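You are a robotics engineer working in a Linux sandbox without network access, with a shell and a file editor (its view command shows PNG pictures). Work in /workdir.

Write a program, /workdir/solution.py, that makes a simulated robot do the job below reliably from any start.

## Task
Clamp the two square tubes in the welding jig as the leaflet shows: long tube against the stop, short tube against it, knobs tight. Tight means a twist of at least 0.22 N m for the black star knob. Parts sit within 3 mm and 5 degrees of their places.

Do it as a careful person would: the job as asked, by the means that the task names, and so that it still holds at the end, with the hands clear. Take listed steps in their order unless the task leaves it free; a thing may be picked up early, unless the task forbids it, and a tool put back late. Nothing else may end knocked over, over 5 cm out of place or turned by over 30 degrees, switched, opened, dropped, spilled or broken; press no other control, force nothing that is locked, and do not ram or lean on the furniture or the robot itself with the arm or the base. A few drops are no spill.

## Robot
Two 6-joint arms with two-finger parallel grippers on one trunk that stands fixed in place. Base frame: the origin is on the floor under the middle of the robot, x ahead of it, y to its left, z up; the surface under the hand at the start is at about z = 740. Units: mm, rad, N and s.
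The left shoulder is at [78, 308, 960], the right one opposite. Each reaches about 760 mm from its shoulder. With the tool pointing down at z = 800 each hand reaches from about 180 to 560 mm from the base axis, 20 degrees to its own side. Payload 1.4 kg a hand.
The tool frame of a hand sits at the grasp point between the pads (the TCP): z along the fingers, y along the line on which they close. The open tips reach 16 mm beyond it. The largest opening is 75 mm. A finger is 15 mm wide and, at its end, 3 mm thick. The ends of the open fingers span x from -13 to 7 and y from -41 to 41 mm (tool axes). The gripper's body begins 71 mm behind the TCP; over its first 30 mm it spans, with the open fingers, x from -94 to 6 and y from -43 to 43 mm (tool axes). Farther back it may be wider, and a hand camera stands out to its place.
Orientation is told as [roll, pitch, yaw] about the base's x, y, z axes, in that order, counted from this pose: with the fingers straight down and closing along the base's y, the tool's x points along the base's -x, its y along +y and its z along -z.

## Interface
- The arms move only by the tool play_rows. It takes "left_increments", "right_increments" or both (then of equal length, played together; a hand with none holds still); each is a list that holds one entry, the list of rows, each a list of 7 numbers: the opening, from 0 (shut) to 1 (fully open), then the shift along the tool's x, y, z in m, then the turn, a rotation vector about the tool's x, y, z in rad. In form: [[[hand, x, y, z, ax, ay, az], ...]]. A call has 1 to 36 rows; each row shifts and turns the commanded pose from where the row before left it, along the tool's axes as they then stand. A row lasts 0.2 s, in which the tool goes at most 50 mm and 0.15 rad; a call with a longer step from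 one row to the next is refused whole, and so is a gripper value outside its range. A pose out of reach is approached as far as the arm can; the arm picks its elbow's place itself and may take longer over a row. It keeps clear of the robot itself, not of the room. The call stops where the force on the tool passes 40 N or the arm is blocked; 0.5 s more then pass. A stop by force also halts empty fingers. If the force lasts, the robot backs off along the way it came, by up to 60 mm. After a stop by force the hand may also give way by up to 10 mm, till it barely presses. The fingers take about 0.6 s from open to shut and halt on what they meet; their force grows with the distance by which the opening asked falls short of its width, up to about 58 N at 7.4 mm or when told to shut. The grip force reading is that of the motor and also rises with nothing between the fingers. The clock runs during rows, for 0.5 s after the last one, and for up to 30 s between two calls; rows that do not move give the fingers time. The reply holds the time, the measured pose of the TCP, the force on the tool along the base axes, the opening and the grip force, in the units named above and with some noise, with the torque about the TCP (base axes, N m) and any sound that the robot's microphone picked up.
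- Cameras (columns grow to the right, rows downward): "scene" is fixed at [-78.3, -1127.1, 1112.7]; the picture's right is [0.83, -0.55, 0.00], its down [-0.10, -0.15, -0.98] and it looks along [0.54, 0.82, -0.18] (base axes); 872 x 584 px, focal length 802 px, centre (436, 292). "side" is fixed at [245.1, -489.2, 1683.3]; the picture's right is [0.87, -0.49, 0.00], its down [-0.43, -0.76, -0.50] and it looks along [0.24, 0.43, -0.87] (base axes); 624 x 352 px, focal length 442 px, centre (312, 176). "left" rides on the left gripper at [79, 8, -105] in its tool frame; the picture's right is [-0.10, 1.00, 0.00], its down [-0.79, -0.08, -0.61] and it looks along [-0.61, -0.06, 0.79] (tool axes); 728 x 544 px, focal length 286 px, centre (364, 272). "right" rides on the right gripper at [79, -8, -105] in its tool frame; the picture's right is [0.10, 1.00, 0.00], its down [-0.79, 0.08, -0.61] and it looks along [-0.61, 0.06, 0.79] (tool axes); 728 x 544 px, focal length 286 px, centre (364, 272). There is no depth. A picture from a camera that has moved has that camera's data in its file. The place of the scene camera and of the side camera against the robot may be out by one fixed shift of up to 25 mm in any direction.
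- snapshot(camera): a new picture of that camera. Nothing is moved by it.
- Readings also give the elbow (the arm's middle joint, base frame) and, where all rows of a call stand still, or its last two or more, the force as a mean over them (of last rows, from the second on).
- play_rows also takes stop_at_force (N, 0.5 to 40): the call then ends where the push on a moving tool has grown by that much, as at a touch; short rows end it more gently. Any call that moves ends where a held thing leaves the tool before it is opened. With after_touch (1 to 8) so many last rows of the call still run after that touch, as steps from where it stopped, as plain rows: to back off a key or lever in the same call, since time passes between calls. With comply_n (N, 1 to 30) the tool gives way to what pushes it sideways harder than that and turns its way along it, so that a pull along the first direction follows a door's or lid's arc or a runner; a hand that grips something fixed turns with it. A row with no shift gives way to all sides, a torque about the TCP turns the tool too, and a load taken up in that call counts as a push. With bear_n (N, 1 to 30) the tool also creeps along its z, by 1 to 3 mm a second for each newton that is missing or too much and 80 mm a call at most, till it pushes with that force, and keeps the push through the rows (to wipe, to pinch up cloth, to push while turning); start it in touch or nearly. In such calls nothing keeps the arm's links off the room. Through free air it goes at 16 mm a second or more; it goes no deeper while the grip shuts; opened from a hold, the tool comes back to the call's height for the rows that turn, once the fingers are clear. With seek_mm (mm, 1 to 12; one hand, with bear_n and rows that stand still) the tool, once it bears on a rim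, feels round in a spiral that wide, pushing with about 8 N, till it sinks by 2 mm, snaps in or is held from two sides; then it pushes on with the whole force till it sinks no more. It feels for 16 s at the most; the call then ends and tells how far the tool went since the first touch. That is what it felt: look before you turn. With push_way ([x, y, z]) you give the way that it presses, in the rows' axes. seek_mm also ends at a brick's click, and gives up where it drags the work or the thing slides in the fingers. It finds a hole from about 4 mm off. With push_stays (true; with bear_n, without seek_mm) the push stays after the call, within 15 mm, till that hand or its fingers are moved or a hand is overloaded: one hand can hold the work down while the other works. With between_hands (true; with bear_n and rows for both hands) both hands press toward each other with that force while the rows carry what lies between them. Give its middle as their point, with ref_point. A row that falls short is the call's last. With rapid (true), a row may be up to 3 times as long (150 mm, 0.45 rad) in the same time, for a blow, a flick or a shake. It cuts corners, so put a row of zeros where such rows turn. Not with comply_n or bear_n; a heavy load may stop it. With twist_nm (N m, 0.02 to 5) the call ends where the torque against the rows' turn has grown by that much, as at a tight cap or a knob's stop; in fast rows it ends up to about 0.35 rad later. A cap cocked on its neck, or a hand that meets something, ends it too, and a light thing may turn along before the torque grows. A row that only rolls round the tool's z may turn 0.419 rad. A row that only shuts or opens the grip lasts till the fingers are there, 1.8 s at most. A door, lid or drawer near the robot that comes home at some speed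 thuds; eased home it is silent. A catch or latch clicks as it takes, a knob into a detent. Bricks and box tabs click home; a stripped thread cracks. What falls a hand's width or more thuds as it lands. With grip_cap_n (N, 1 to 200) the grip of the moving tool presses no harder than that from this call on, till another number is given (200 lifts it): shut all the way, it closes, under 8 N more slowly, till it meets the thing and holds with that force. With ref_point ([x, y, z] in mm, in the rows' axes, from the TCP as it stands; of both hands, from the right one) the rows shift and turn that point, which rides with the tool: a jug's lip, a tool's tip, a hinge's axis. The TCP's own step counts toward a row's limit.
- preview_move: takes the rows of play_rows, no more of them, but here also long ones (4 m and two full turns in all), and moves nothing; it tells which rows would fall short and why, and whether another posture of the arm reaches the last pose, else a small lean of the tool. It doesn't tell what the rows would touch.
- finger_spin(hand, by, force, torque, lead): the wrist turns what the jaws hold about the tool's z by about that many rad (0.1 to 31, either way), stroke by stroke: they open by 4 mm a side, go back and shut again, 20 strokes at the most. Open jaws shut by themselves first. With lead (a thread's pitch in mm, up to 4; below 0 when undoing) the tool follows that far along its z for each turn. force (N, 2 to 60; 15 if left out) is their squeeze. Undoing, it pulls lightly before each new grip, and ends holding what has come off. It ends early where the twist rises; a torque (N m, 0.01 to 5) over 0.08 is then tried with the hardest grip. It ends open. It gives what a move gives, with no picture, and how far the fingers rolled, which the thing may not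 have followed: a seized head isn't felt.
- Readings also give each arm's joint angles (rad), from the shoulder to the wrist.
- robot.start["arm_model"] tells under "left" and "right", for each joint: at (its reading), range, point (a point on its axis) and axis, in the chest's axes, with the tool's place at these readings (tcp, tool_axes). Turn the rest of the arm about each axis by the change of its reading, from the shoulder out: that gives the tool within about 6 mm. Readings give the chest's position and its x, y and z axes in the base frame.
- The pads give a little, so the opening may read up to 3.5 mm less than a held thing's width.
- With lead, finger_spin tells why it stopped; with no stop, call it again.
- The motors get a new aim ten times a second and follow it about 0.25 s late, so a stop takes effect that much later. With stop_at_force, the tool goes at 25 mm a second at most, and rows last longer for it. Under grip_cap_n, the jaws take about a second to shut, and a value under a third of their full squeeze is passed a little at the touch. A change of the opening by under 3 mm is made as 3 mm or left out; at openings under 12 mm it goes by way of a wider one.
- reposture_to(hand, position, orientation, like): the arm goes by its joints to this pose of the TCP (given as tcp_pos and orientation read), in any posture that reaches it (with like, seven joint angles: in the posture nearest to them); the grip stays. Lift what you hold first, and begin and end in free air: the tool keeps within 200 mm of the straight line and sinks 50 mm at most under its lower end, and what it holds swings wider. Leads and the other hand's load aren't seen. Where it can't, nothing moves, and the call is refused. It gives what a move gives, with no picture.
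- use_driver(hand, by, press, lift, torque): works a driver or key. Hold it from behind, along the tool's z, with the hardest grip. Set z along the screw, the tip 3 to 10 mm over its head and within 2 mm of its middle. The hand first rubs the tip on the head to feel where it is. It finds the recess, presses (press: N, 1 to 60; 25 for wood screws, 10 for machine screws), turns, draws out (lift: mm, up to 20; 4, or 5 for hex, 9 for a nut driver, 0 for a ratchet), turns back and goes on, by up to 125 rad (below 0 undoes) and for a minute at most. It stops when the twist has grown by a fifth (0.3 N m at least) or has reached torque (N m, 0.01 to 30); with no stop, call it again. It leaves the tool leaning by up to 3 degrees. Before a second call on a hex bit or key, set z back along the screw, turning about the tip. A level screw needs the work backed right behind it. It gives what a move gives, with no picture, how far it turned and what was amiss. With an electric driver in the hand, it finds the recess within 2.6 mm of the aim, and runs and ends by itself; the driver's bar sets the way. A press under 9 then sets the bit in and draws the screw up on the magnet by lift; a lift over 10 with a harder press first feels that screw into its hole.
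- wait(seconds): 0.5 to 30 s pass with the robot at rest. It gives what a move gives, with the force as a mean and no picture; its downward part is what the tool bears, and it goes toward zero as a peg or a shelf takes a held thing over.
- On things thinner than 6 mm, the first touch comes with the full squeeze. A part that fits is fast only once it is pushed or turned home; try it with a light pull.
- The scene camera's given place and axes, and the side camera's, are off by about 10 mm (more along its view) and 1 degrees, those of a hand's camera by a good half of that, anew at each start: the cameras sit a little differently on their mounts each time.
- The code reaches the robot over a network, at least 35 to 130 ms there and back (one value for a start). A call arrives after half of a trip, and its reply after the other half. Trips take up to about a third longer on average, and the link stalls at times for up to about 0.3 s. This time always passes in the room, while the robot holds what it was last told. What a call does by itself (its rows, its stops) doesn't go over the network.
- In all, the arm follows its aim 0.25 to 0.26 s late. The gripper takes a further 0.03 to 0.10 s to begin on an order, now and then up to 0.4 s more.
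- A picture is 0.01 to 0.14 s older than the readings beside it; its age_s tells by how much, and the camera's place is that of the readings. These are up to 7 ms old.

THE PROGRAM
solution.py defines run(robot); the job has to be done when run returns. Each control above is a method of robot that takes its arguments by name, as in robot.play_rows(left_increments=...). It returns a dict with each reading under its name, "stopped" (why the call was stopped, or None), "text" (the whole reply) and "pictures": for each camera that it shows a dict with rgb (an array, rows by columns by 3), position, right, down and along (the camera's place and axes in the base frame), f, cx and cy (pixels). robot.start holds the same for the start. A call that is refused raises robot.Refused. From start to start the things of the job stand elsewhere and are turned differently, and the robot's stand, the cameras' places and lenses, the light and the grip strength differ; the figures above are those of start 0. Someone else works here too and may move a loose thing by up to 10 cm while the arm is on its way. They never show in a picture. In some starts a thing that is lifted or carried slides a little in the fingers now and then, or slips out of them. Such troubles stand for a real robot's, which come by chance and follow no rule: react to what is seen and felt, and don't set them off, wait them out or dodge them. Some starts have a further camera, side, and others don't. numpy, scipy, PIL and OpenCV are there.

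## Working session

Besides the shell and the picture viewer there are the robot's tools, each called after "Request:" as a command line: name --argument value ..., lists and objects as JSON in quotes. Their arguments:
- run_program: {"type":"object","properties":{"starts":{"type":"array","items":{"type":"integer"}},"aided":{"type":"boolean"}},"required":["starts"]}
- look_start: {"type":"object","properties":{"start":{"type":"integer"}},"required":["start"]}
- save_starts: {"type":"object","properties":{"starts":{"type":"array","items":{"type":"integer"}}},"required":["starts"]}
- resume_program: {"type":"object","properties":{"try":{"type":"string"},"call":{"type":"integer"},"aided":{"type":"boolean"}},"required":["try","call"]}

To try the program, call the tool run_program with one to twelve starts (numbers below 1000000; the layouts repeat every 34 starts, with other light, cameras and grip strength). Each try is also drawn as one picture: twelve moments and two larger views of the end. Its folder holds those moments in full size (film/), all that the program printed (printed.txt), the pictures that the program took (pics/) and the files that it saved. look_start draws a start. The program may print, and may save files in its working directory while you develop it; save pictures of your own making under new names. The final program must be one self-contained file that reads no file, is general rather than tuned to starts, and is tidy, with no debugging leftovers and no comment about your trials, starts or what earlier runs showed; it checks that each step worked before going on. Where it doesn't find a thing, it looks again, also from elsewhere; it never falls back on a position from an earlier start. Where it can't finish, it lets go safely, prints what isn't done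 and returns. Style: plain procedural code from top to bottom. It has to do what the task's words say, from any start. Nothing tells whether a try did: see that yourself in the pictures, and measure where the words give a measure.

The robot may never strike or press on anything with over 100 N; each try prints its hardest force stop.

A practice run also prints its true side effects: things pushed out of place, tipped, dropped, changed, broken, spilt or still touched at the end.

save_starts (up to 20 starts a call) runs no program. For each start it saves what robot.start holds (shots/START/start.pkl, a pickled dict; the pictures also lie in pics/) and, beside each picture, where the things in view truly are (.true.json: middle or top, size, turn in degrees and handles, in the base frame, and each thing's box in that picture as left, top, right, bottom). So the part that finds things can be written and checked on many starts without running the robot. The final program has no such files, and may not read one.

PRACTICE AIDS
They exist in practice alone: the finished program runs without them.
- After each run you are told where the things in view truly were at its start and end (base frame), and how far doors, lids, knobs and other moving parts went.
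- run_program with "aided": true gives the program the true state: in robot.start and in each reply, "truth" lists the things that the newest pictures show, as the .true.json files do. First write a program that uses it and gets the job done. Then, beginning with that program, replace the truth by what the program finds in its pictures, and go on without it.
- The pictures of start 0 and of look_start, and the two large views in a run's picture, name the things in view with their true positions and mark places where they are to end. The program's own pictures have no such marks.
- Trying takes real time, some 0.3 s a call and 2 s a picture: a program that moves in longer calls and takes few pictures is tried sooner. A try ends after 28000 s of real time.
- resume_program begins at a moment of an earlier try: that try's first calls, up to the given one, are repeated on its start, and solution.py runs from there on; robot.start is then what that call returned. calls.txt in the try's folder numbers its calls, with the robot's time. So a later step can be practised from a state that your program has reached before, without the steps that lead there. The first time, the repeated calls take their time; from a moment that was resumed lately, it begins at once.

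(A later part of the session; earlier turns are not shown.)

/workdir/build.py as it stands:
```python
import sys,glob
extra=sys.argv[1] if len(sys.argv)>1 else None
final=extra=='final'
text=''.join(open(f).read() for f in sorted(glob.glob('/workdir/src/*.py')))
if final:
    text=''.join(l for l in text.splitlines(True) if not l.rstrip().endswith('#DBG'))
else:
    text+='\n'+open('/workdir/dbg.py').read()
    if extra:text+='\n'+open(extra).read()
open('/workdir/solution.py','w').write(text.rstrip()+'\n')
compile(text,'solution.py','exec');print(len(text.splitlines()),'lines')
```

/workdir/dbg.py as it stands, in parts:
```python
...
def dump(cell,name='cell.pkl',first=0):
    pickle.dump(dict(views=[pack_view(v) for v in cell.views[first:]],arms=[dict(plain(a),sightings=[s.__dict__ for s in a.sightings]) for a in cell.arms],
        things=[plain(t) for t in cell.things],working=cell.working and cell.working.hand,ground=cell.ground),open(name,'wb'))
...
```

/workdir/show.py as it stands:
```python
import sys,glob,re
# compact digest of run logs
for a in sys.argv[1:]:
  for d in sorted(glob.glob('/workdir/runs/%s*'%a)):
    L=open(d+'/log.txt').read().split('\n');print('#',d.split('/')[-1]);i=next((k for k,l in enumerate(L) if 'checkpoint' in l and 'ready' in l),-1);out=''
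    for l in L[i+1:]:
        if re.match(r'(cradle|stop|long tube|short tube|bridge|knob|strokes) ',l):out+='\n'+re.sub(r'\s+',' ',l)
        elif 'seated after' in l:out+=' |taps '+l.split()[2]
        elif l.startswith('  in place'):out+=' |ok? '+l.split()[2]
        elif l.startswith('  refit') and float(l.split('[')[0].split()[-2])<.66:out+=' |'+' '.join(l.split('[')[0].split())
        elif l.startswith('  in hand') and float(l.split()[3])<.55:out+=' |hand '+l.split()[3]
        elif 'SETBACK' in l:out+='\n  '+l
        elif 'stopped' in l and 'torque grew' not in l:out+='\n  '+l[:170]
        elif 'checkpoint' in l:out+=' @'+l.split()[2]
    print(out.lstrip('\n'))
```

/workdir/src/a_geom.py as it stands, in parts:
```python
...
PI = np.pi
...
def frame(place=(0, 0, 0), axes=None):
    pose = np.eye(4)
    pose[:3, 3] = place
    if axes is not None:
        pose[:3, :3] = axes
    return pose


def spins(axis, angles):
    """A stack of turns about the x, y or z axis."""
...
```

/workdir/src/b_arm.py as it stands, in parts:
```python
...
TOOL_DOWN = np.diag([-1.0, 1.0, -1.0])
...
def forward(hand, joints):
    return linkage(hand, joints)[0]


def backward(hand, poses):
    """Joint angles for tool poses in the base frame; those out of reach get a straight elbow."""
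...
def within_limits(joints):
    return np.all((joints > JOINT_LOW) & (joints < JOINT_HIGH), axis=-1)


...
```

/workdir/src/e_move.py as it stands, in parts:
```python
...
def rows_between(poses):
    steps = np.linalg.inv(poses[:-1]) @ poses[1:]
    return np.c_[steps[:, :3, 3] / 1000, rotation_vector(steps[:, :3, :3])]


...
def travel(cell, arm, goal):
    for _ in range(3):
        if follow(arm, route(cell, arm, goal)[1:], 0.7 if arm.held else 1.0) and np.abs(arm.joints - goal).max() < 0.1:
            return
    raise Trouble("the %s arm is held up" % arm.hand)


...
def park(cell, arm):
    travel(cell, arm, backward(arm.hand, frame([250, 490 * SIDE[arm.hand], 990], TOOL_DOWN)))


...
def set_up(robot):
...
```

```bash
cd /workdir && ls runs | tail -20 && ls runs/020_start5 && python3 show.py 020_start5 020_start0 020_start30 020_start28 && cat dev.py && cat x4.py
```

```text
011_start22
012_start22
013_start22
014_start22
015_start22
016_start22
017_start22
018_start22
019_start0
019_start1
019_start2
019_start22
020_start0
020_start1
020_start24
020_start28
020_start3
020_start30
020_start4
020_start5
calls.txt
cell.pkl
film
film.png
log.txt
pics
printed.txt
solution.py
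state105.pkl
state123.pkl
state153.pkl
state177.pkl
state219.pkl
state233.pkl
state251.pkl
state269.pkl
state290.pkl
state309.pkl
state411.pkl
state512.pkl
# 020_start5
cradle left 1.6 direct 22 tilt [-16.17 -0. ] [-174.05 369.35 -9.98] 0.17 |taps 1 |ok? 0.9 @123
cradle left 1.9 direct 22 tilt [-23.92 -0.09] [-20.62 219.47 -8.02] 0.12 |taps 4 |ok? 0.92 @153
cradle left 1.23 direct 38 tilt [-8.4 -0.09] [-20.62 299.89 -8.02] 0.41 |taps 3 |ok? 0.85 @177
cradle left 2.8 direct 38 tilt [34.32 -0.18] [-86.67 374.85 -14.81] 90.32 |taps 8 |ok? 0.91 @219
stop left 9.45 VIA 23 tilt [-42.05 0.03] [138.56 299.69 -14.5 ] 89.95 @233
stop left 2.52 direct 23 tilt [34.18 0.52] [-139.08 56.18 -15.13] 90.19 |taps 1 |ok? 0.89 @251
long tube right 11.31 direct 25 tilt [-41.22 0.07] [ 142.66 -273.61 -1.75] 13.28 |taps 1 |ok? 0.82 @269
short tube right 2.7 direct 25 tilt [-42.09 0.65] [ 18.48 -287.75 4.15] 0.66 |taps 1 |ok? 0.91 @290
bridge right 2.44 direct 22.0 tilt [-47.9 0.06] [ -46.29 -288.38 -8.45] 0.12 |taps 1 |ok? 0.9 @309
knob left 0.7 direct 31.5 tilt [-16.45 0.35] [-108.01 -186.35 -8.49] 0.57 |taps 1
strokes left 0.94 280.0 460.0 tilt [-12. 0.] [-2.43 0. 27.64] |ok? 0.65 @411
knob left 0.86 direct 31.5 tilt [-27.83 0.7 ] [-150.98 -319.7 -8.46] 0.72 |taps 1
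strokes left 1.16 290.0 470.0 tilt [-16. 0.] [-2.89 0. 27.45] |ok? 0.77 @512
# 020_start0
cradle left 1.95 direct 22 tilt [-27.42 0.21] [-94.86 453.25 -9.93] 0.62
    stopped: stopped in row 6 (left hand): the held thing left the tool; the commanded pose is now the measured one []
  SETBACK the cradle slipped out of the fingers @115 |refit knob 0.62 579
cradle left 2.48 direct 22 tilt [-28.04 -0.1 ] [-19.93 300.87 -8.39] 0.11 |taps 10 |ok? 0.84 @298
cradle left 2.85 direct 22 tilt [-44.01 -0.23] [ -9.91 371.64 -9.97] 0.23 |taps 8 |ok? 0.91 @338
cradle left 2.69 direct 22 tilt [-40.22 -0.22] [-19.69 220.36 -8.39] 0.31 |taps 1 |ok? 0.92 |ok? 0.85 @363
cradle left 1.2 direct 38 tilt [-28.06 -0.07] [-100.46 220.74 -8.39] 0.09 |taps 1 |ok? 0.9 @382
stop left 2.14 direct 23 tilt [-52.26 0.12] [215.91 262.47 -9.97] 0.29 |taps 1 |ok? 0.9 @401
long tube right 17.31 direct 25 tilt [-35.96 23.84] [ 176.4 -306.89 -13.11] 1.59
    stopped: stopped in row 6 (right hand): the arm was blocked (hand on something outside); the commanded pose is now the measured one []
  SETBACK the long tube was not gripped as meant @411
long tube right 18.37 direct 25 tilt [-35.62 28.73] [ 181.77 -306.56 -12.48] 1.87 |refit long tube 0.61 203
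  SETBACK the long tube was not gripped as meant @426
long tube right 19.04 direct 25 tilt [-35.76 24.37] [ 209.66 -297.38 -12.69] 2.09
  SETBACK the long tube was not gripped as meant @444
long tube left inf direct 25 tilt [0. 0.] [ 229.13 -299.3 -12.77] 2.65
  SETBACK no grip takes the long tube to its place @452
long tube left inf direct 25 tilt [0. 0.] [ 229.13 -299.3 -12.77] 2.65
  SETBACK no grip takes the long tube to its place @452
long tube left inf direct 25 tilt [0. 0.] [ 229.13 -299.3 -12.77] 2.65
  SETBACK no grip takes the long tube to its place @452
long tube left inf direct 25 tilt [0. 0.] [ 229.13 -299.3 -12.77] 2.65
  SETBACK no grip takes the long tube to its place @452
long tube left inf direct 25 tilt [0. 0.] [ 229.13 -299.3 -12.77] 2.65
  SETBACK no grip takes the long tube to its place @452
long tube left inf direct 25 tilt [0. 0.] [ 229.13 -299.3 -12.77] 2.65
  SETBACK no grip takes the long tube to its place @452
long tube left inf direct 25 tilt [0. 0.] [ 229.13 -299.3 -12.77] 2.65
  SETBACK no grip takes the long tube to its place @452
# 020_start30
    stopped: None ["left hand out of reach, approached as far as the arm can: row 12 (row 12: the arm would meet the robot's body; short by 6.0 mm and 0.122 rad)"]
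    stopped: None ["left hand out of reach, approached as far as the arm can: row 1 (row 1: the arm would meet the robot's body; short by 6.0 mm and 0.14 rad)"]
    stopped: None ["left hand out of reach, approached as far as the arm can: row 1 (row 1: the arm would meet the robot's body; short by 6.0 mm and 0.14 rad)"]
# 020_start28
cradle left 1.77 direct 22 tilt [-24. -0.18] [-102.17 405.49 -9.98] 0.18 |taps 2 |ok? 0.84 @126
cradle left 2.45 direct 22 tilt [-36.07 0.33] [-20.04 219.65 -7.4 ] 0.34
    stopped: stopped in row 9 (left hand): the held thing left the tool; the commanded pose is now the measured one []
  SETBACK the cradle slipped out of the fingers @135
cradle left 2.86 direct 22 tilt [-36.33 0.22] [-19.95 299.8 -7.4 ] 0.4 |taps 2 |ok? 0.82 @188
cradle left 2.4 direct 22 tilt [-32.18 0.04] [-99.91 219.53 -7.4 ] 0.18 |taps 1 |ok? 0.89 @206
cradle left 6.84 VIA 22 tilt [-1.74 -0.74] [ -0.15 150.93 -11.72] 46.26 |taps 1 @224
cradle left 1.17 direct 38 tilt [-27.81 0.18] [-47.74 99.86 -0.49] 0.26 |taps 2 |ok? 0.82 @246
stop left 11.81 direct 23 tilt [-56.22 15.85] [252.08 257.73 -9.91] 0.82 |taps 1 |ok? 0.88 @266
long tube right 4.48 direct 25 tilt [-47.63 5.06] [ 134.48 -289.63 -0.62] 7.94 |taps 1 |ok? 0.93 @287
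short tube right 2.04 direct 25 tilt [-18.16 0.43] [ 5.7 -291.75 4.35] 0.46 |taps 1 |ok? 0.93 @306
bridge right 1.94 direct 22.0 tilt [-32.09 0.14] [ -59.14 -290.83 -7.77] 0.17 |taps 1 |ok? 0.93 @327
knob left 1.02 direct 31.5 tilt [-27.98 0. ] [-161.85 -209.45 -7.9 ] 0.02 |taps 1
strokes left 1.24 300.0 480.0 tilt [-20. 0.] [-3.33 0. 27.24] |ok? 0.73 @439
knob right 0.93 direct 31.5 tilt [-23.02 0.38] [-150.25 -386.4 -7.72] 1.05 |taps 1
strokes right 1.46 270.0 390.0 tilt [-28. 0.] [-4.17 0. 26.71] |ok? 0.7 @542
import glob,pickle,sys,os
def load(names=None):
    ns={'OFFLINE':1}
    for f in sorted(glob.glob('/workdir/src/*.py')):
        if names is None or os.path.basename(f)[0] in names: exec(compile(open(f).read(),f,'exec'),ns)
    exec(open('/workdir/dbg.py').read(),ns)
    return ns
def overlay(ns,view,items,half=None,centre=None,k=4,gamma=.7,others=()):
    import numpy as np,cv2
    im=np.clip(255*(np.maximum(view.image[...,::-1],0)/255.)**gamma,0,255).astype(np.uint8)
    o=np.zeros(2)
    if half:
        c=ns['project'](view,np.array([centre]))[0][0].round().astype(int);c=np.clip(c,-half,[728+half,544+half]);o=c-half
        im=cv2.warpAffine(im,np.float32([[1,0,-o[0]],[0,1,-o[1]]]),(2*half,2*half))
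    im=cv2.resize(im,None,fx=k,fy=k,interpolation=cv2.INTER_CUBIC)
    for model,pose in items:
        e=ns['visible_edges'](view,model,pose,others)
        for u in ns['project'](view,ns['carry'](pose,e[:,:3]))[0]:
            cv2.circle(im,tuple((((u-o+.5)*k-.5)*4).round().astype(int).tolist()),4 if k>=2 else 2,(0,255,0),-1,cv2.LINE_AA,2)
    return im

def loadcell(ns,path):
    import numpy as np,cv2
    R=ns['Record'];d=pickle.load(open(path,'rb'))
    cell=R(arms=[R(hand=a['hand'],base=a['base'],flaws=a['flaws'],sightings=[R(**s) for s in a['sightings']],held=None,width=75,opening=75,sense=np.zeros(6)) for a in d['arms']],things=[R(**t) for t in d['things']],views=[],ground=-26.,working=None,last_seen={},random=np.random.default_rng(0))
    for v in d['views']:
        v=dict(v);im=cv2.imdecode(v.pop('jpg'),1);m=cv2.imdecode(v.pop('mask'),0)>0
        v['held']=[R(kind=k,pose=p,halo=1.5) for k,p in v['held']];v['hand']=[R(corners=c,planes=p) for c,p in v.pop('solids')]
        cell.views.append(R(image=im,clear=m,arm=cell.arms[v['h']=='right'],**v))
    return cell
def recal(ns,cell):
    for v in cell.views:
        v.tool=ns['true_tool'](v.arm,v.joints,v.sense);v.camera=v.tool@ns['camera_mount'](v.arm.hand,v.arm.flaws)
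def show(v,g=.7):
    import numpy as np
    return np.clip(255*(v.image[...,::-1]/255.)**g,0,255).astype(np.uint8)
def truth(s):
    import numpy as np
    from truth import things
    T=things(s%34);pl=np.array([t for t in T if 'plate' in t['name']][0]['centre']);pl[2]=766;out=[]
    for t in T:
        n=t['name'];k='long tube' if 'long' in n else 'short tube' if 'short' in n else n.split()[-1]
        if k not in('leaflet','plate') and not any(o[0]==k and np.linalg.norm(o[1]+pl-t['centre'])<6 for o in out):out.append((k,np.array(t['centre'])-pl,t['yaw'],t['tilt']))
    return out
def st(arm,tag,tool):
    r=arm.reply;log(tag,miss(arm,tool)*[1,1,1,57,57,57],'w',arm.width,'F',arm.force,'T',r[arm.hand+'_ft_torque'],'q6',arm.joints[5],r['stopped'],[l for l in r['text'].split('\n') if not l.startswith(('left_','right_','chest','time_s','left joints'))])
def run(robot):
    cell=restore(robot,'/workdir/runs/017_start22/state300.pkl');arm=cell.working;note(arm,robot.start)
    target=arm.target;grip=inverse(arm.grip)
    try:
        view=look(cell,arm);plate=plate_in(cell,view)
        def tools(angles,h):return plate@shifted(target,h*Z)@frames(np.zeros(3),spins(2,-np.array(angles)*DEG))@grip
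        h=5
        for k in range(16):
            T=tools(np.arange(10,181,10),h)
            ok=follow(arm,eased(arm,T)[0],0.65,free=False,twist_nm=0.3)
            st(arm,'turn %d'%k,T[-1])
            if not ok:break
            set_fingers(arm,48);h=max(h-.6,0)
            T=tools(np.arange(170,-1,-10),h+1)
            follow(arm,eased(arm,T)[0]);st(arm,'  back',T[-1])
            set_fingers(arm,0);st(arm,'  shut',T[-1])
        checkpoint(cell)
        t=tool_of(arm);a=-difference(t,tools([0],0)[0],np.zeros(3))[5]/DEG
        log('angle',a)
        for k in range(1,9):
            T=tools([a+3*k],h);follow(arm,eased(arm,T)[0],0.3,free=False);st(arm,'more',T[0])
            if abs(arm.reply['left_ft_torque'][2])>0.8:break
        look(cell,arm)
    except Trouble as t:print('TROUBLE',t)
    finally:dump(cell)
```

View /workdir/start0/pics/000_side.png

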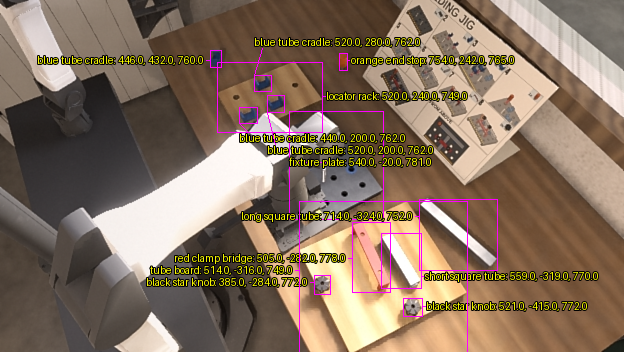

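```bash
cd /workdir && for s in 5 28 1 3 24 4; do echo "### $s"; awk '/^long tube/{p=1} /^bridge/{p=0} p' runs/020_start$s/log.txt | grep -v "^  plate" | cut -c1-150 | sed 's/  */ /g' | head -34; done
```

```text
### 5
long tube right 11.31 direct 25 tilt [-41.22 0.07] [ 142.66 -273.61 -1.75] 13.28
 refit long tube 0.87 249 [ 0.18 1.84 -1.33 0.62 0.45 0.05]
 at grip [ 0.34 0.65 0.42 -0.03 -0.22 0.13] [3.8 0. 0.5] slant 16.0
 closed [-1.22 1.44 1.86 0.51 0.48 0.21] 24.8 [-1.4 0.3 -0.1] 60.7
 in hand None 0.8 97 [-0.78 -0.03 -1.41 -0.07 -0.14 -0.21] width 24.8
 stage -11.0 [-1.66 -3.17 10.39 -1.24 0.91 -0.45] [-0.3 -0.7 -1.7]
 stage -7.0 [-1.87 -2.99 9.1 -0.8 0.67 -0.46] [ 0.4 -0.3 -1.5]
 stage -3.0 [-1.62 -2.22 7.38 -0.16 0.76 -0.07] [-0.1 -0.9 -0.2]
 seated after 1 7.38
 stage 11.0 [-0.61 2.64 0.63 -0.55 1.11 -0.29] [-0.1 -2.5 -0.9]
 in place 0.82 170 [-0.06 0.1 -0.61 -0.53 3.63 0.13]
== checkpoint 269 long tube t 444.0 470.0 views 83 cpu 94.98
short tube right 2.7 direct 25 tilt [-42.09 0.65] [ 18.48 -287.75 4.15] 0.66
 refit short tube 0.81 141 [-0.5 1.87 -0.47 0.1 0.45 0.29]
 at grip [ 0.87 0.72 0.4 0.13 -0.23 0.12] [-0.9 0.2 0.4] slant 0.0
 closed [ 0.99 0.23 0.79 -0.09 -0.22 0.17] 24.8 [-2.5 -0.2 0.6] 59.7
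 in hand None 0.85 69 [ 0.68 -0.23 0.27 0.39 0.03 0.01] width 24.8
 stage -11.0 [-2.77 -1.06 8.33 -0.57 0.65 0.08] [-0.5 1.2 -0.7]
 stage -7.0 [-2.1 -0.88 5.09 -0.43 0.37 0.19] [-0.2 0.3 -1. ]
 stage -3.0 [-1.69 -1.02 0.14 -0.11 0.18 0.23] [ 0.3 0.1 -1.6]
 stage 1.0 [-1.51 -0.03 -0.53 -0.18 0.17 0.26] [-2. -4.1 -0.1]
 stage 5.0 [-0.68 -0.14 -0.29 -0.07 0.06 0.04] [-0.9 -0.2 0.7]
 seated after 1 -0.29
 stage 11.0 [ 8.12 -0.39 0.37 -0.34 0.19 0.13] [-1.6 -2.7 -0.3]
 stage 15.2 [ 9.13 -0.65 0.81 -0.56 0.54 0.32] [-3.8 -2.4 0.4]
 in place 0.91 110 [ 0.09 -0. -0.58 0.06 -0.38 1.02]
== checkpoint 290 short tube t 444.0 503.1 views 86 cpu 96.42
### 28
long tube right 4.48 direct 25 tilt [-47.63 5.06] [ 134.48 -289.63 -0.62] 7.94
 refit long tube 0.9 179 [-1.69 -0.62 -1.19 -0.81 -0.26 -0.81]
 at grip [ 0.06 -0.48 0.9 0.11 0.28 -0.23] [0.5 0.4 0.3] slant 0.0
 closed [ 0.36 -0.37 0.9 -0.02 0.29 -0.17] 24.8 [1.1 0. 1.3] 60.1
 in hand None 0.58 122 [ 9.28 1.48 7.34 0.63 0.01 -0.64] width 24.8
 stage -11.0 [-0.9 -0.94 6.76 -0.78 0.39 -0.12] [ 5.3 1.6 -3.2]
 stage -7.0 [-1.13 -1.59 5.71 -0.57 0.56 -0.2 ] [-1.1 0.8 -2.4]
 stage -3.0 [-1.35 -1.48 4.01 -0.67 0.36 0.02] [-1.7 -0.7 -2.5]
 stage 1.0 [-1.36 -1.11 -2.32 -0.66 0.4 -0.25] [-0.7 0. -3.2]
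 stage 5.0 [-1.51 -0.85 -5.73 -0.58 0.45 -0.27] [-0.7 0. -2.9]
 seated after 1 -5.73
 stage 11.0 [-0.51 4.82 -1.95 -0.89 0.63 -0.29] [ 0.6 -1.3 -0.1]
 in place 0.93 104 [ 0.25 -0.37 -0.69 -0.15 -0.33 -0.17]
== checkpoint 287 long tube t 459.9 490.8 views 89 cpu 64.15
short tube right 2.04 direct 25 tilt [-18.16 0.43] [ 5.7 -291.75 4.35] 0.46
 refit short tube 0.85 168 [-0.09 2.75 -0.37 -0.67 0.96 0. ]
 at grip [-0.65 0.74 1.01 0.19 0.05 -0.1 ] [-0.3 0. 1. ] slant 0.0
 closed [-0.42 0.74 0.93 0.08 -0.05 -0.08] 24.7 [-0.7 -0.5 0. ] 59.9
 in hand None 0.82 76 [ 0.6 -0.47 0.42 0.79 -0.59 1.05] width 24.7
 stage -11.0 [-0.31 -0.75 12.33 -0.14 0.15 -0.13] [ 0.1 0.2 -1.7]
 stage -7.0 [-0.24 -1.4 8.13 -0.12 0.14 -0.15] [-0.7 0.2 -1.4]
 stage -3.0 [-0.3 -1.72 4.64 -0.13 0.26 -0.15] [-1.1 -1. -1.5]
 stage 1.0 [ 2.11 -0.78 2.89 -0.05 -0.59 0.04] [0.6 0.4 0.5]
 seated after 1 2.89
 stage 11.0 [ 6.36 -0.87 0.59 -0.37 0.43 0.14] [-2.2 0. 0. ]
 in place 0.93 111 [-0.23 -0.19 -0.42 -0.14 0.19 1.44]
== checkpoint 306 short tube t 459.9 520.9 views 92 cpu 65.33
### 1
long tube right 2.77 direct 25 tilt [-41.89 0.71] [ 80.44 -318.09 3.88] 0.72
 refit long tube 0.9 131 [-0.96 0.11 -0.88 0.13 -1.28 0.04]
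 at grip [ 0.28 0.05 0.92 0.12 -0.1 0.14] [ 0.6 -0.3 0.6] slant 0.0
 closed [ 0.39 0.25 0.74 0.13 -0.08 -0.14] 24.8 [ 0.3 -0.3 0.8] 49.9
 in hand None 0.76 130 [-0.54 0.35 1.01 0.13 -0.01 -0.08] width 24.8
 stage -11.0 [-1.48 -2.55 5.12 -0.85 0.56 -0.22] [-1.4 -0.3 -2.2]
 stage -7.0 [-1.13 -2.43 3.32 -0.69 0.3 -0.23] [ 3.6 1.2 -2.6]
 stage -3.0 [-0.84 -0.92 1.03 -0.39 0.26 -0.04] [-1. -0.9 -1.7]
 stage 1.0 [-0.55 -0.19 0.33 -0.1 0.29 -0.01] [-1. 0.2 -1.2]
 stage 5.0 [-0.73 0.23 0.14 0.01 0.24 -0.06] [-0.1 -0.4 0.6]
 seated after 1 0.14
 stage 11.0 [-0.1 9.11 0.44 0.04 0.32 0.02] [-0.7 -0.8 -0.5]
 stage 15.2 [-0.61 10.54 1.06 -0.14 0.71 -0.17] [ 0. -2.6 0.8]
 in place 0.96 120 [ 0.39 0.37 -0.36 0.24 0.72 -0.2 ]
== checkpoint 291 long tube t 471.3 502.2 views 95 cpu 68.6
short tube right 1.59 direct 25 tilt [-17.64 0.16] [ 16.22 -308.69 3.94] 0.39
 refit short tube 0.89 120 [-0.42 0.22 -0.44 -0.61 -0.35 0.03]
 at grip [ 0.7 0.86 0.06 0.34 -0.57 -0.07] [0.5 0.8 0.4] slant 0.0
 closed [ 0.5 0.97 -0.47 0.26 -0.18 -0.08] 24.8 [-0.1 0.3 0.7] 49.9
 in hand None 0.82 84 [ 0.25 0.29 1.58 -0.11 -1.54 0.22] width 24.8
 stage -11.0 [ 0.21 -0.25 11.43 0.08 -0.21 0.12] [-0.5 0.5 -2. ]
 stage -7.0 [-0.23 -0.17 5.95 0.07 -0.11 0.21] [-0.7 -0.1 -1.1]
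 stage -3.0 [-0.51 -0.15 3.42 -0.11 0.06 0.04] [-0.7 -1.1 -2.3]
 stage 1.0 [-0.15 0.43 -0.33 -0.15 -0.01 0.03] [-1.1 -0.7 -1.3]
 stage 5.0 [ 0.08 0.32 -0.8 -0.02 -0.11 -0.03] [ 0.5 -0.2 1.6]
 seated after 1 -0.8
 stage 11.0 [ 7.93 -0.33 0.06 -0.26 0.28 -0.08] [-1.2 -0.5 -1. ]
 stage 15.2 [ 8.37 -0.6 0.39 -0.62 0.84 0.04] [-1.3 0. -1.3]
 in place 0.88 110 [ 0.64 0.02 -0.3 1.29 -0.24 0.37]
== checkpoint 311 short tube t 471.3 533.5 views 98 cpu 69.87
### 3
long tube right 1.3 direct 25 tilt [-23.76 -0.67] [ 76.85 -291.47 5.16] 0.71
 refit long tube 0.9 130 [ 0.17 -3.57 -0.46 0.82 -0.1 0.1 ]
 at grip [ 0.19 1.08 0.39 -0.07 -0.27 0.04] [ 0.8 -0.6 0.1] slant 0.0
 closed [-0.31 1.29 0.16 -0.06 -0.07 0.13] 24.8 [-1.6 0.2 1.4] 50.8
 in hand None 0.79 111 [ 0.43 -0.52 1.64 -0.33 0.14 0.13] width 24.8
 stage -11.0 [-1.25 -2.86 9.87 -0.8 0.37 -0.01] [-0.4 -0.7 -3.1]
 stage -7.0 [-1.15 -2.89 6.6 -0.63 0.26 -0.05] [ 0.1 0.1 -2.4]
 stage -3.0 [-1. -2.48 1.73 -0.38 0.01 -0.13] [-0.9 -0.5 -1.5]
 stage 1.0 [-0.72 -1.43 1.04 -0.21 0.05 0.01] [ 0.6 -0.4 0. ]
 stage 5.0 [-0.37 -0.55 0.34 0.08 -0.13 0.06] [-1. -0.2 0.2]
 seated after 1 0.34
 stage 11.0 [-0.58 6.34 0.45 -0.14 0.23 -0.15] [-0.4 -1.4 -1.1]
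 in place 0.96 131 [ 0.38 -0.78 -0.04 0.22 1.31 -0.05]
== checkpoint 218 long tube t 333.1 362.4 views 70 cpu 41.97
short tube right 1.25 direct 25 tilt [-11.97 -1.13] [ 11.65 -289.08 4.88] 1.13
 refit short tube 0.8 120 [ 0.55 0.74 -0.51 -0.55 -0.16 0.21]
 at grip [ 0.97 1.3 0.33 0.14 -0.2 0.21] [-0.3 -0.1 0.4] slant 0.0
 closed [ 1.06 1.1 0.43 0.09 -0.21 0.15] 24.8 [-0.1 -0.3 0.7] 50.6
 in hand None 0.81 84 [-0.7 -0.33 1.8 -0.39 -1.13 -0.16] width 24.8
 stage -11.0 [ 0.09 -0.42 11.67 -0.22 0.02 0.13] [-0.1 0.6 -2.4]
 stage -7.0 [-0.47 -0.59 8.05 -0.3 0.14 0.25] [ 0.2 1.2 -2. ]
 stage -3.0 [-0.72 -0.53 -0.04 -0.18 0.14 -0.02] [ 1.6 -0.2 -0.4]
 stage 1.0 [-0.63 -0.49 -0.27 -0.27 0.25 -0.12] [-0.7 -0.6 -0.5]
 stage 5.0 [-0.61 -0.53 -0.65 -0.4 -0.08 0.09] [ 0.7 -0.3 2.6]
 seated after 1 -0.65
 stage 11.0 [ 8.05 -0.17 0.15 -0.2 0.45 0.3 ] [-2. -0.2 -2.1]
 stage 15.2 [ 8.48 -0.24 0.3 -0.57 0.66 0.35] [-1.9 -1.4 -1.3]
 in place 0.86 110 [ 0.43 0.13 -0.03 1.95 -0.48 0.66]
== checkpoint 239 short tube t 333.1 395.8 views 73 cpu 43.38
### 24
long tube left 2.59 direct 25 tilt [-48.18 1.04] [ 83.83 -303.97 5.85] 1.06
 refit long tube 0.73 155 [ 1.26 0.36 -2.13 0.22 -0.25 0.34]
 at grip [ 1.25 -1.33 0.75 -0.27 -0.5 0.06] [ 0.3 -0.5 0.3] slant 0.0
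 closed [ 0.84 -1.12 0.71 -0.15 -0.28 0.04] 24.8 [-1.7 1. 0. ] 57.1
 in hand None 0.83 136 [ 1.9 0.17 2.94 0.59 0.24 -0.03] width 24.8
 stage -11.0 [ 0.54 1.19 7.78 0.85 -0. -0.19] [ 0.3 0.1 -2.7]
 stage -7.0 [0.63 0.99 4.82 0.82 0.18 0.24] [ 0.3 0.3 -2.7]
 stage -3.0 [ 0.11 0.97 0.06 0.62 0.06 -0.17] [-1.7 -0.2 -2.9]
 stage 1.0 [ 0.56 -0.44 -1.2 0.2 0.08 0.19] [ 0. 0.4 -0.7]
 stage 5.0 [ 0.59 -0.03 -1.47 0.2 -0.02 0.3 ] [-1. -0.2 2. ]
 seated after 1 -1.47
 stage 11.0 [-0.15 7.12 0.05 -0.04 -0.52 -0.52] [ 0. -0.3 -2.7]
 in place 0.88 146 [-0.08 -0.24 -0.81 0.04 0.01 -0.25]
== checkpoint 221 long tube t 354.4 75.0 views 70 cpu 41.73
short tube left 2.01 direct 25 tilt [-23.85 0.54] [ 17.53 -302.06 5.56] 0.56
 refit short tube 0.81 120 [ 3. 1.54 -0.78 0.9 0.69 0.27]
 at grip [ 0.51 -0.27 0.4 -0.04 -0.11 -0.15] [-1.5 1. -0.2] slant 0.0
 closed [ 1.34 0.3 0.26 0.05 -0.04 -0.07] 24.6 [-1.2 -0.6 -1. ] 57.0
 in hand None 0.7 85 [ 1.06 0.19 1.84 0.02 -0.02 0.67] width 24.6
 stage -11.0 [-2.11 0.83 7.87 -0.09 0.57 -0.12] [-0.5 0.6 -2.1]
 stage -7.0 [-1.96 0.67 5.9 -0.05 0.46 -0.17] [-0.2 -0.1 -0.8]
 stage -3.0 [-1.26 0.38 3.01 -0.05 0.4 -0.17] [ 0.7 0.1 -1.7]
 stage 1.0 [-0.86 0.39 1.18 -0.17 0.18 -0.04] [-1.6 -0.3 0.9]
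 stage 5.0 [-0.09 -0.01 1.22 -0.17 -0.04 -0.04] [-1.2 0.1 3.5]
 seated after 1 1.22
 stage 11.0 [ 6.45 0.18 0.25 0.07 0.7 -0.1 ] [-1.4 0. 0.5]
 in place 0.89 120 [ 0.46 -0.12 0.41 0.04 -0.04 -0.27]
== checkpoint 241 short tube t 384.5 75.0 views 73 cpu 42.77
### 4
long tube right 3.19 direct 25 tilt [-44.56 14.14] [ 119.69 -313.5 3.08] 16.04
 refit long tube 0.82 117 [ -6.83 -13.31 -1.64 -0.48 0.49 -0.17]
 at grip [ 0.54 -1.75 0.23 0.14 0.13 -0.22] [ 1.3 -0.7 0.4] slant 0.0
 closed [ 0.15 -1.76 -0.06 -0.07 0.17 -0.17] 24.9 [ 0. -0.4 0. ] 55.6
 in hand None 0.43 21 [ 6.07 -0.15 5.19 0.12 10.03 0.04] width 24.9
 stage -11.0 [ 1.66 4.03 22.58 1.54 -0.84 0.61] [ 0.1 -1.2 0.7]
 in hand None 0.22 14 [ 0.04 -0. 0.09 -0.07 0.11 0.23] width 24.9
 stage -11.0 [ 2.75 3.45 22.54 1.32 -1.23 0.29] [-0.6 -1.5 0.1]
 in hand None 0.47 21 [ 6.26 0.06 5.16 0.08 10.04 0.05] width 24.9
 stage -11.0 [ 0.36 -0.71 8.91 -0.64 -0.15 -0.58] [-1.3 -1.4 -1.7]
 stage -7.0 [-0.11 -1.17 4.9 -0.76 0.04 -0.56] [-1.3 -0.2 -3. ]
 stage -3.0 [ 0.37 -0.89 2.39 -0.75 0.01 -0.57] [ 0.6 -0.6 -0.7]
 stage 1.0 [ 0.77 -0.78 2.09 -0.64 -0.09 -0.54] [-1.1 -0.6 0. ]
 stage 5.0 [ 1.49 -0.27 1.88 -0.48 -0.21 -0.62] [-0.2 -0.4 -0.2]
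 seated after 3 1.88
 stage 11.0 [ 0.13 7.85 0.92 -0.49 0.35 -0.18] [-0.4 -1. -1.1]
 stage 15.2 [ 0.31 12.75 1.94 -0.38 0.37 -0.14] [-2. -1.4 -1.8]
 stage 19.4 [ 0.42 16.94 2.48 -0.28 0.37 -0.13] [-1.3 -0.9 -1.5]
 stage 23.6 [ 0.64 19.94 2.93 -0.17 0.49 -0.21] [-1.5 -1.3 -0.6]
 in place 0.82 92 [-0.24 -9.1 2.34 9.24 2.11 -0.67]
 in place 0.79 461 [ 1.22 -8.48 6.01 9.01 -0.13 -0.82]
 in place 0.78 814 [ 1.55 7.17 8.33 9.4 0.3 -0.81]
SETBACK the long tube does not sit right
== checkpoint 242 stage t 342.0 398.1 views 76 cpu 43.7
long tube left 1.68 direct 25 tilt [-32.55 -0.37] [51.55 -4.33 28.83] 170.54
 refit long tube 0.87 136 [1.79 0.36 0.01 0.23 0.05 0.28]
 at grip [-0.41 0.82 0.48 0. 0.22 -0.05] [-1.6 0.1 0.4] slant 0.0
 closed [-1.19 0.81 0.47 0.24 0.46 -0.08] 24.9 [-0.6 0.7 0. ] 55.7
 in hand None 0.63 120 [ 0.08 0.18 0.33 0.24 0.25 -0.07] width 24.9
 stage -11.0 [-1.08 0.69 19.18 0.59 0.54 0.49] [-1.8 0.5 2.2]
 in hand None 0.41 119 [-0.34 0.05 -2.03 0.2 0.08 -0.27] width 24.9
 in hand 36.07 0.33 121 [ 2.87 0.03 2.5 -0.02 0.16 0.55] width 24.9
 touch off [-0.44 1.38 19.9 0.5 0.54 0.5 ]
 stage -11.0 [-0.18 1.11 18.81 0.57 0.34 0.32] [-0.6 -0.1 1.9]
```

```bash
cd /workdir && cat runs/020_start30/log.txt | cut -c1-200 | tail -12; tail -12 runs/020_start30/calls.txt | cut -c1-200; grep -l "robot's body" runs/*/log.txt; cat t15.py; cat t19.py
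```

```text
gauge left 0.77 513 [-0.16  0.18  1.67]
gauge left 0.77 412 [-0.41 -1.47  1.15]
gauge left 0.8 465 [-0.54 -0.34  0.33]
gauge left 0.77 507 [-0.62  0.73  0.1 ]
gauge left 0.73 487 [ 0.1  -1.19  0.76]
gauge left 0.83 522 [ 0.45  0.35 -0.01]
gauge left 0.81 456 [-0.24 -0.05 -0.16]
gauge left 0.77 510 [-0.13  0.21 -0.11]
flaws 0.57 [ 2.63 -1.12 -1.1 ] [ 0.09 -1.91 -0.11  0.72  0.92  0.28 -1.52  0.43  0.06  0.03  0.33  0.93 -0.12 -0.03 -0.01 -0.04 -0.03 -0.04] [ 4.82  7.72 -2.4 ] [-0.17 -0.3  -0.25]
  stopped: None ["left hand out of reach, approached as far as the arm can: row 12 (row 12: the arm would meet the robot's body; short by 6.0 mm and 0.122 rad)"]
  stopped: None ["left hand out of reach, approached as far as the arm can: row 1 (row 1: the arm would meet the robot's body; short by 6.0 mm and 0.14 rad)"]
  stopped: None ["left hand out of reach, approached as far as the arm can: row 1 (row 1: the arm would meet the robot's body; short by 6.0 mm and 0.14 rad)"]
83 120.6 s snapshot
84 123.3 s play_rows
85 123.3 s snapshot
86 126.7 s play_rows
87 126.7 s snapshot
88 129.2 s play_rows
89 129.3 s snapshot
90 132.3 s play_rows
91 133.0 s play_rows
92 133.8 s play_rows
93 144.1 s play_rows
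94 145.3 s play_rows
runs/016_start22/log.txt
runs/019_start22/log.txt
runs/020_start1/log.txt
runs/020_start30/log.txt
from dev import *
ns=load();globals().update(ns)
def ready(path):
    if os.path.exists(f'{path}/things.pkl'):
        c=loadcell(ns,f'{path}/cell.pkl')
        if os.path.exists(f'{path}/flaws.pkl'):
            for arm,f in zip(c.arms,pickle.load(open(f'{path}/flaws.pkl','rb'))):arm.flaws=f
        c.things=[Record(**t) for t in pickle.load(open(f'{path}/things.pkl','rb'))]
    else:c=loadcell(ns,min(glob.glob(f'{path}/state*.pkl'),key=lambda f:int(f.split('state')[-1][:-4])))
    for t in c.things[2:]:t.pose=grounded(c,t.kind,t.pose)
    return c
if __name__=='__main__':
  for path in sys.argv[1:]:
    c=ready(path);print(path)
    for kind,goal in STEPS:
        t0=time.time();entry=shifted(goal,-TUBE_GAP*goal[:3,0]*(kind in TUBES))
        plans=[plan_transfer(c,t,entry,0) for t in c.things if t.kind==kind and not t.placed]
        p=min(plans,key=lambda p:p.cost)
        if time.time()-t0>5 or p.cost>4:print('  %-10s'%kind,'%.1fs'%(time.time()-t0),np.array([q.cost for q in plans]),p.arm.hand,'direct' if p.direct else 'VIA','w',p.width,'tilt %.0f lean %.0f'%(np.arcsin(p.tool[2,0])/DEG,np.arcsin(p.tool[2,1])/DEG),'slope %.0f'%(slope(p.thing.pose)/DEG),p.thing.pose[:3,3],flush=True)
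        p.thing.pose=goal;p.thing.placed=True
        if kind=='knob':
            q=plan_strokes(c,p.thing,goal)
            if q.cost>2:print('   strokes',q.cost,q.arm.hand,q.start,q.end)
from t15 import *
for path,kind,step in [('runs/019_start0','long tube',5),('runs/009_start39','long tube',5),('runs/009_start62','stop',4)]:
    c=ready(path);t=[t for t in c.things if t.kind==kind][0];t0=time.time();goal=STEPS[step][1]
    for th,(k,g) in zip([x for x in c.things if x.kind=='cradle'],STEPS):th.pose=g
    p=plan_transfer(c,t,shifted(goal,-TUBE_GAP*goal[:3,0]*(kind in TUBES)),0)
    print(kind,time.time()-t0,p.cost,p.arm.hand,p.direct,np.arcsin(p.tool[2,:2])/DEG,t.pose[:3,3],inverse(p.grip)[:3,3],solve(p.arm,p.tool[None])[0])
c=loadcell(ns,'runs/019_start1/state199.pkl');t=[t for t in c.things if t.kind=='cradle' and not t.placed][0];t0=time.time()
p=plan_transfer(c,t,STEPS[3][1],0);print(time.time()-t0,p.cost,p.arm.hand,p.direct,p.width,np.arcsin(p.tool[2,:2])/DEG,t.pose,p.target)
```

View /workdir/runs/020_start30/film.png

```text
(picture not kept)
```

```bash
cd /workdir && for r in 016_start22 019_start22 020_start1; do echo "## $r"; grep -n -B4 -A3 "robot's body" runs/$r/log.txt | cut -c1-210 | sed 's/  */ /g' | head -30; done; python3 show.py 020_start1
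```

```text
## 016_start22
35- in place 0.88 234 [ 0.36 -0.17 1.11 -0.49 -0.24 0.16]
36-== checkpoint 271 bridge t 444.7 0 views 8 cpu 5.93
37-knob left 0.89 True 31.5 [ 0.1 -0.39] [-216.17 -224.54 -26.08]
38- refit knob 0.73 126 [ 4.54 0.76 0.11 -0.2 -0.18 0.68]
39: stopped: None ["left hand out of reach, approached as far as the arm can: row 2 (row 2: the arm would meet the robot's body; short by 7.0 mm and 0.0 rad)"]
40- at grip [-0.72 1.01 -1.08 0.29 0.11 -0.1 ] [ 0.7 -0.2 0.2]
41- closed [-0.53 1.5 -0.66 0.29 0.12 0.01] 33.8 [ 0.4 -0.3 0.1] 49.8
42-== checkpoint 279 knob over t 464.5 0 views 9 cpu 8.14
## 019_start22
187- in place 0.88 156 [ 0.06 0.14 0.34 -0.34 -0.66 0.36]
188-== checkpoint 276 bridge t 477.1 407.0 views 83 cpu 60.06
189-knob left 0.2 direct 31.5 tilt [-3.51 -0.28] [-216. -223.77 -25.86] 0.56
190- refit knob 0.72 126 [ 4.55 0.34 0.05 -0.5 -0.07 0.24]
191: stopped: None ["left hand out of reach, approached as far as the arm can: row 1 (row 1: the arm would meet the robot's body; short by 8.0 mm and 0.0 rad)"]
192- at grip [-0.04 0.19 0.44 0.12 -0.08 -0.16] [ 0.4 -0.6 -0.5]
193- closed [-0.64 0.18 0.53 0.01 0.21 -0.07] 33.8 [ 0.6 -0.3 0.1] 49.5
194- in hand None 0.71 111 [ 0.63 0.12 1.07 -0.04 -0.59 -0.37] width 33.8
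## 020_start1
249- in place 0.77 120 [ 0.22 -0.12 0.44 -0.04 -1.16 27.75]
250-== checkpoint 440 knob t 874.3 608.1 views 110 cpu 76.59
251-knob left 1.58 direct 35.4 tilt [-29.04 -0.58] [-176.87 -217.48 -23.12] 1.19
252- refit knob 0.73 125 [-0.01 3.11 -0.39 0.67 1.02 1.81]
253: stopped: None ["left hand out of reach, approached as far as the arm can: row 1 (row 1: the arm would meet the robot's body; short by 5.0 mm and 0.0 rad)"]
254: stopped: None ["left hand out of reach, approached as far as the arm can: row 1 (row 1: the arm would meet the robot's body; short by 14.0 mm and 0.017 rad)"]
255: stopped: None ["left hand out of reach, approached as far as the arm can: row 1 (row 1: the arm would meet the robot's body; short by 14.0 mm and 0.017 rad)"]
256: stopped: None ["left hand out of reach, approached as far as the arm can: row 1 (row 1: the arm would meet the robot's body; short by 14.0 mm and 0.017 rad)"]
257- at grip [ 2.13 0.16 21.79 -0.1 -0.05 0.49] [ 0.8 -0.2 0.1] slant 0.0
258- closed [ 2.13 0.16 21.79 -0.1 -0.05 0.49] 47.2 [ 0.8 -0.2 0.1] 0.1
259-SETBACK the knob was not gripped as meant
# 020_start1
cradle left 1.19 direct 38 tilt [-23.98 -0.25] [-122.28 430.57 -9.97] 0.25 |taps 1 |ok? 0.89 @123
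cradle left 1.95 direct 22 tilt [-27.8 0.2] [160.89 325.98 -9.97] 0.28
    stopped: stopped in row 8 (left hand): the held thing left the tool; the commanded pose is now the measured one []
  SETBACK the cradle slipped out of the fingers @132
cradle left 2.47 direct 38 tilt [-40.14 -0.16] [-19.63 218.65 -7.36] 0.21 |taps 1 |ok? 0.88 @180
cradle left 1.37 direct 38 tilt [-8.06 -0.16] [-19.05 298.15 -7.36] 0.17 |taps 4 |ok? 0.87 @207
cradle left 5.96 VIA 22 tilt [-32.72 0.04] [132.98 207.19 -10.87] 52.72
  SETBACK the cradle has shifted in the fingers |hand 0.53 @223
cradle left 2.19 direct 22 tilt [20.58 -0.42] [-125.48 63.6 0.09] 52.58 |refit cradle 0.21 144
  SETBACK the cradle is no longer where it was @225
cradle left 2.53 direct 22 tilt [12.55 0.09] [-124.53 93.51 -10.9 ] 52.55 |taps 1 |ok? 0.94 @251
stop left 0.4 direct 23 tilt [-16.02 0.15] [ 60.22 258.26 -7.36] 0.16 |taps 1 |ok? 0.91 @270
long tube right 2.77 direct 25 tilt [-41.89 0.71] [ 80.44 -318.09 3.88] 0.72 |taps 1 |ok? 0.96 @291
short tube right 1.59 direct 25 tilt [-17.64 0.16] [ 16.22 -308.69 3.94] 0.39 |taps 1 |ok? 0.88 @311
bridge right 1.52 direct 22.0 tilt [-24.05 -0.08] [ -48.82 -301.31 -8.88] 0.1 |taps 1 |ok? 0.94 @329
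knob right 0.81 direct 31.5 tilt [-27.42 0.09] [-134.47 -408.37 -8.86] 0.58 |refit knob 0.16 132
  SETBACK the knob is no longer where it was @331
knob right 0.81 direct 31.5 tilt [-28.02 0.13] [-106.72 -348.88 -8.29] 0.13 |taps 1
strokes left 1.24 120.0 300.0 tilt [-12. 0.] [ 2.43 0. 27.64] |ok? 0.77 @440
knob left 1.58 direct 35.4 tilt [-29.04 -0.58] [-176.87 -217.48 -23.12] 1.19
    stopped: None ["left hand out of reach, approached as far as the arm can: row 1 (row 1: the arm would meet the robot's body; short by 5.0 mm and 0.0 rad)"]
    stopped: None ["left hand out of reach, approached as far as the arm can: row 1 (row 1: the arm would meet the robot's body; short by 14.0 mm and 0.017 rad)"]
    stopped: None ["left hand out of reach, approached as far as the arm can: row 1 (row 1: the arm would meet the robot's body; short by 14.0 mm and 0.017 rad)"]
    stopped: None ["left hand out of reach, approached as far as the arm can: row 1 (row 1: the arm would meet the robot's body; short by 14.0 mm and 0.017 rad)"]
  SETBACK the knob was not gripped as meant @449
knob right 1.52 direct 35.4 tilt [-20.95 0.16] [-177.97 -217.37 -25.83] 0.97 |taps 1
strokes right 1.3 90.0 210.0 tilt [-20. 0.] [ 3.33 0. 27.24] |ok? 0.71 @560
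```

```bash
cd /workdir && cat > x5.py <<'EOF'
def run(robot):
    cell=set_up(robot);rng=np.random.default_rng(1);out=[]
    park(cell,cell.arms[1]);park(cell,cell.arms[0])
    arm=cell.arms[0]
    travel(cell,arm,backward('left',frame([380,200,950],TOOL_DOWN)))
    q0=backward('left',arm.aim);k=0
    while k<900:
        axes=spins(2,rng.uniform(-PI,PI))@spins(1,rng.uniform(-1.2,0.8))@spins(0,rng.uniform(-.7,.7))@TOOL_DOWN
        p=[rng.uniform(150,380),rng.uniform(-350,600),rng.uniform(745,1000)]
        q=backward('left',frame(p,axes))
        if not within_limits(q):continue
        path=np.linspace(q0,q,37);k+=1
        steps=rows_between(forward('left',path))
        try:r=robot.preview_move(left_increments=[np.c_[np.ones(36),steps].tolist()])
        except robot.Refused as e:r=dict(text='REF '+str(e))
        out.append((path,r['text']))
        if k<6:print(r['text'][:600])
    pickle.dump((out,cell.arms[1].joints),open('prev.pkl','wb'))
EOF
python3 build.py x5.py
```

```text
1857 lines
```

Request:
run_program --starts '[30]'

```text
start 30: the program ran to its end; ended at 47 s after 903 calls; force stops 0; side effects: none; picture: runs/021_start30/film.png
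truly, at the start (base frame, mm): fixture plate middle [440.0, 80.0, 781.0], turned -90.0 degrees; blue tube cradle middle [390.0, 483.0, 760.0], turned -116.0 degrees; blue tube cradle middle [313.0, 449.0, 757.0], turned 23.0 degrees; blue tube cradle middle [420.0, 380.0, 762.0], turned -90.0 degrees; blue tube cradle middle [420.0, 300.0, 762.0], turned -90.0 degrees; orange end stop middle [500.0, 340.0, 767.0], turned -90.0 degrees; long square tube middle [581.0, -212.0, 766.0], turned -24.0 degrees; short square tube middle [454.0, -219.0, 770.0], turned -90.0 degrees; red clamp bridge middle [389.0, -219.0, 778.0], turned -90.0 degrees; black star knob middle [293.0, -152.0, 772.0], turned -89.0 degrees; black star knob middle [293.0, -396.0, 754.0], turned 10.0 degrees; tube board middle [409.0, -219.0, 749.0], turned -90.0 degrees; locator rack middle [420.0, 340.0, 749.0], turned -90.0 degrees
truly, at the end (base frame, mm): fixture plate middle [440.0, 80.0, 781.0], turned -90.0 degrees; blue tube cradle middle [390.0, 483.0, 760.0], turned -116.0 degrees; blue tube cradle middle [313.0, 449.0, 757.0], turned 23.0 degrees; blue tube cradle middle [420.0, 380.0, 762.0], turned -90.0 degrees; blue tube cradle middle [420.0, 300.0, 762.0], turned -90.0 degrees; orange end stop middle [500.0, 340.0, 767.0], turned -90.0 degrees; long square tube middle [581.0, -212.0, 766.0], turned -24.0 degrees; short square tube middle [454.0, -219.0, 770.0], turned -90.0 degrees; red clamp bridge middle [389.0, -219.0, 778.0], turned -90.0 degrees; black star knob middle [293.0, -152.0, 772.0], turned -89.0 degrees; black star knob middle [293.0, -396.0, 754.0], turned 10.0 degrees; locator rack middle [420.0, 340.0, 749.0], turned -90.0 degrees; tube board middle [409.0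, -219.0, 749.0], turned -90.0 degrees; leaflet middle [781.0, 126.0, 873.0], turned -95.0 degrees
every row is in reach
left hand would fall short: row 35, 36 (row 35: the arm would meet the robot's body; short by 8.0 mm and 0.052 rad; no clear posture reaches the last pose from here; it does with the tool turned by [-0.244, 0.07, 0.087] rad about the base axes)
every row is in reach
every row is in reach
left hand would fall short: row 33, 34, 35, 36 (row 33: the arm would meet the robot's body; short by 6.0 mm and 0.052 rad; no clear posture reaches the last pose from here)
```

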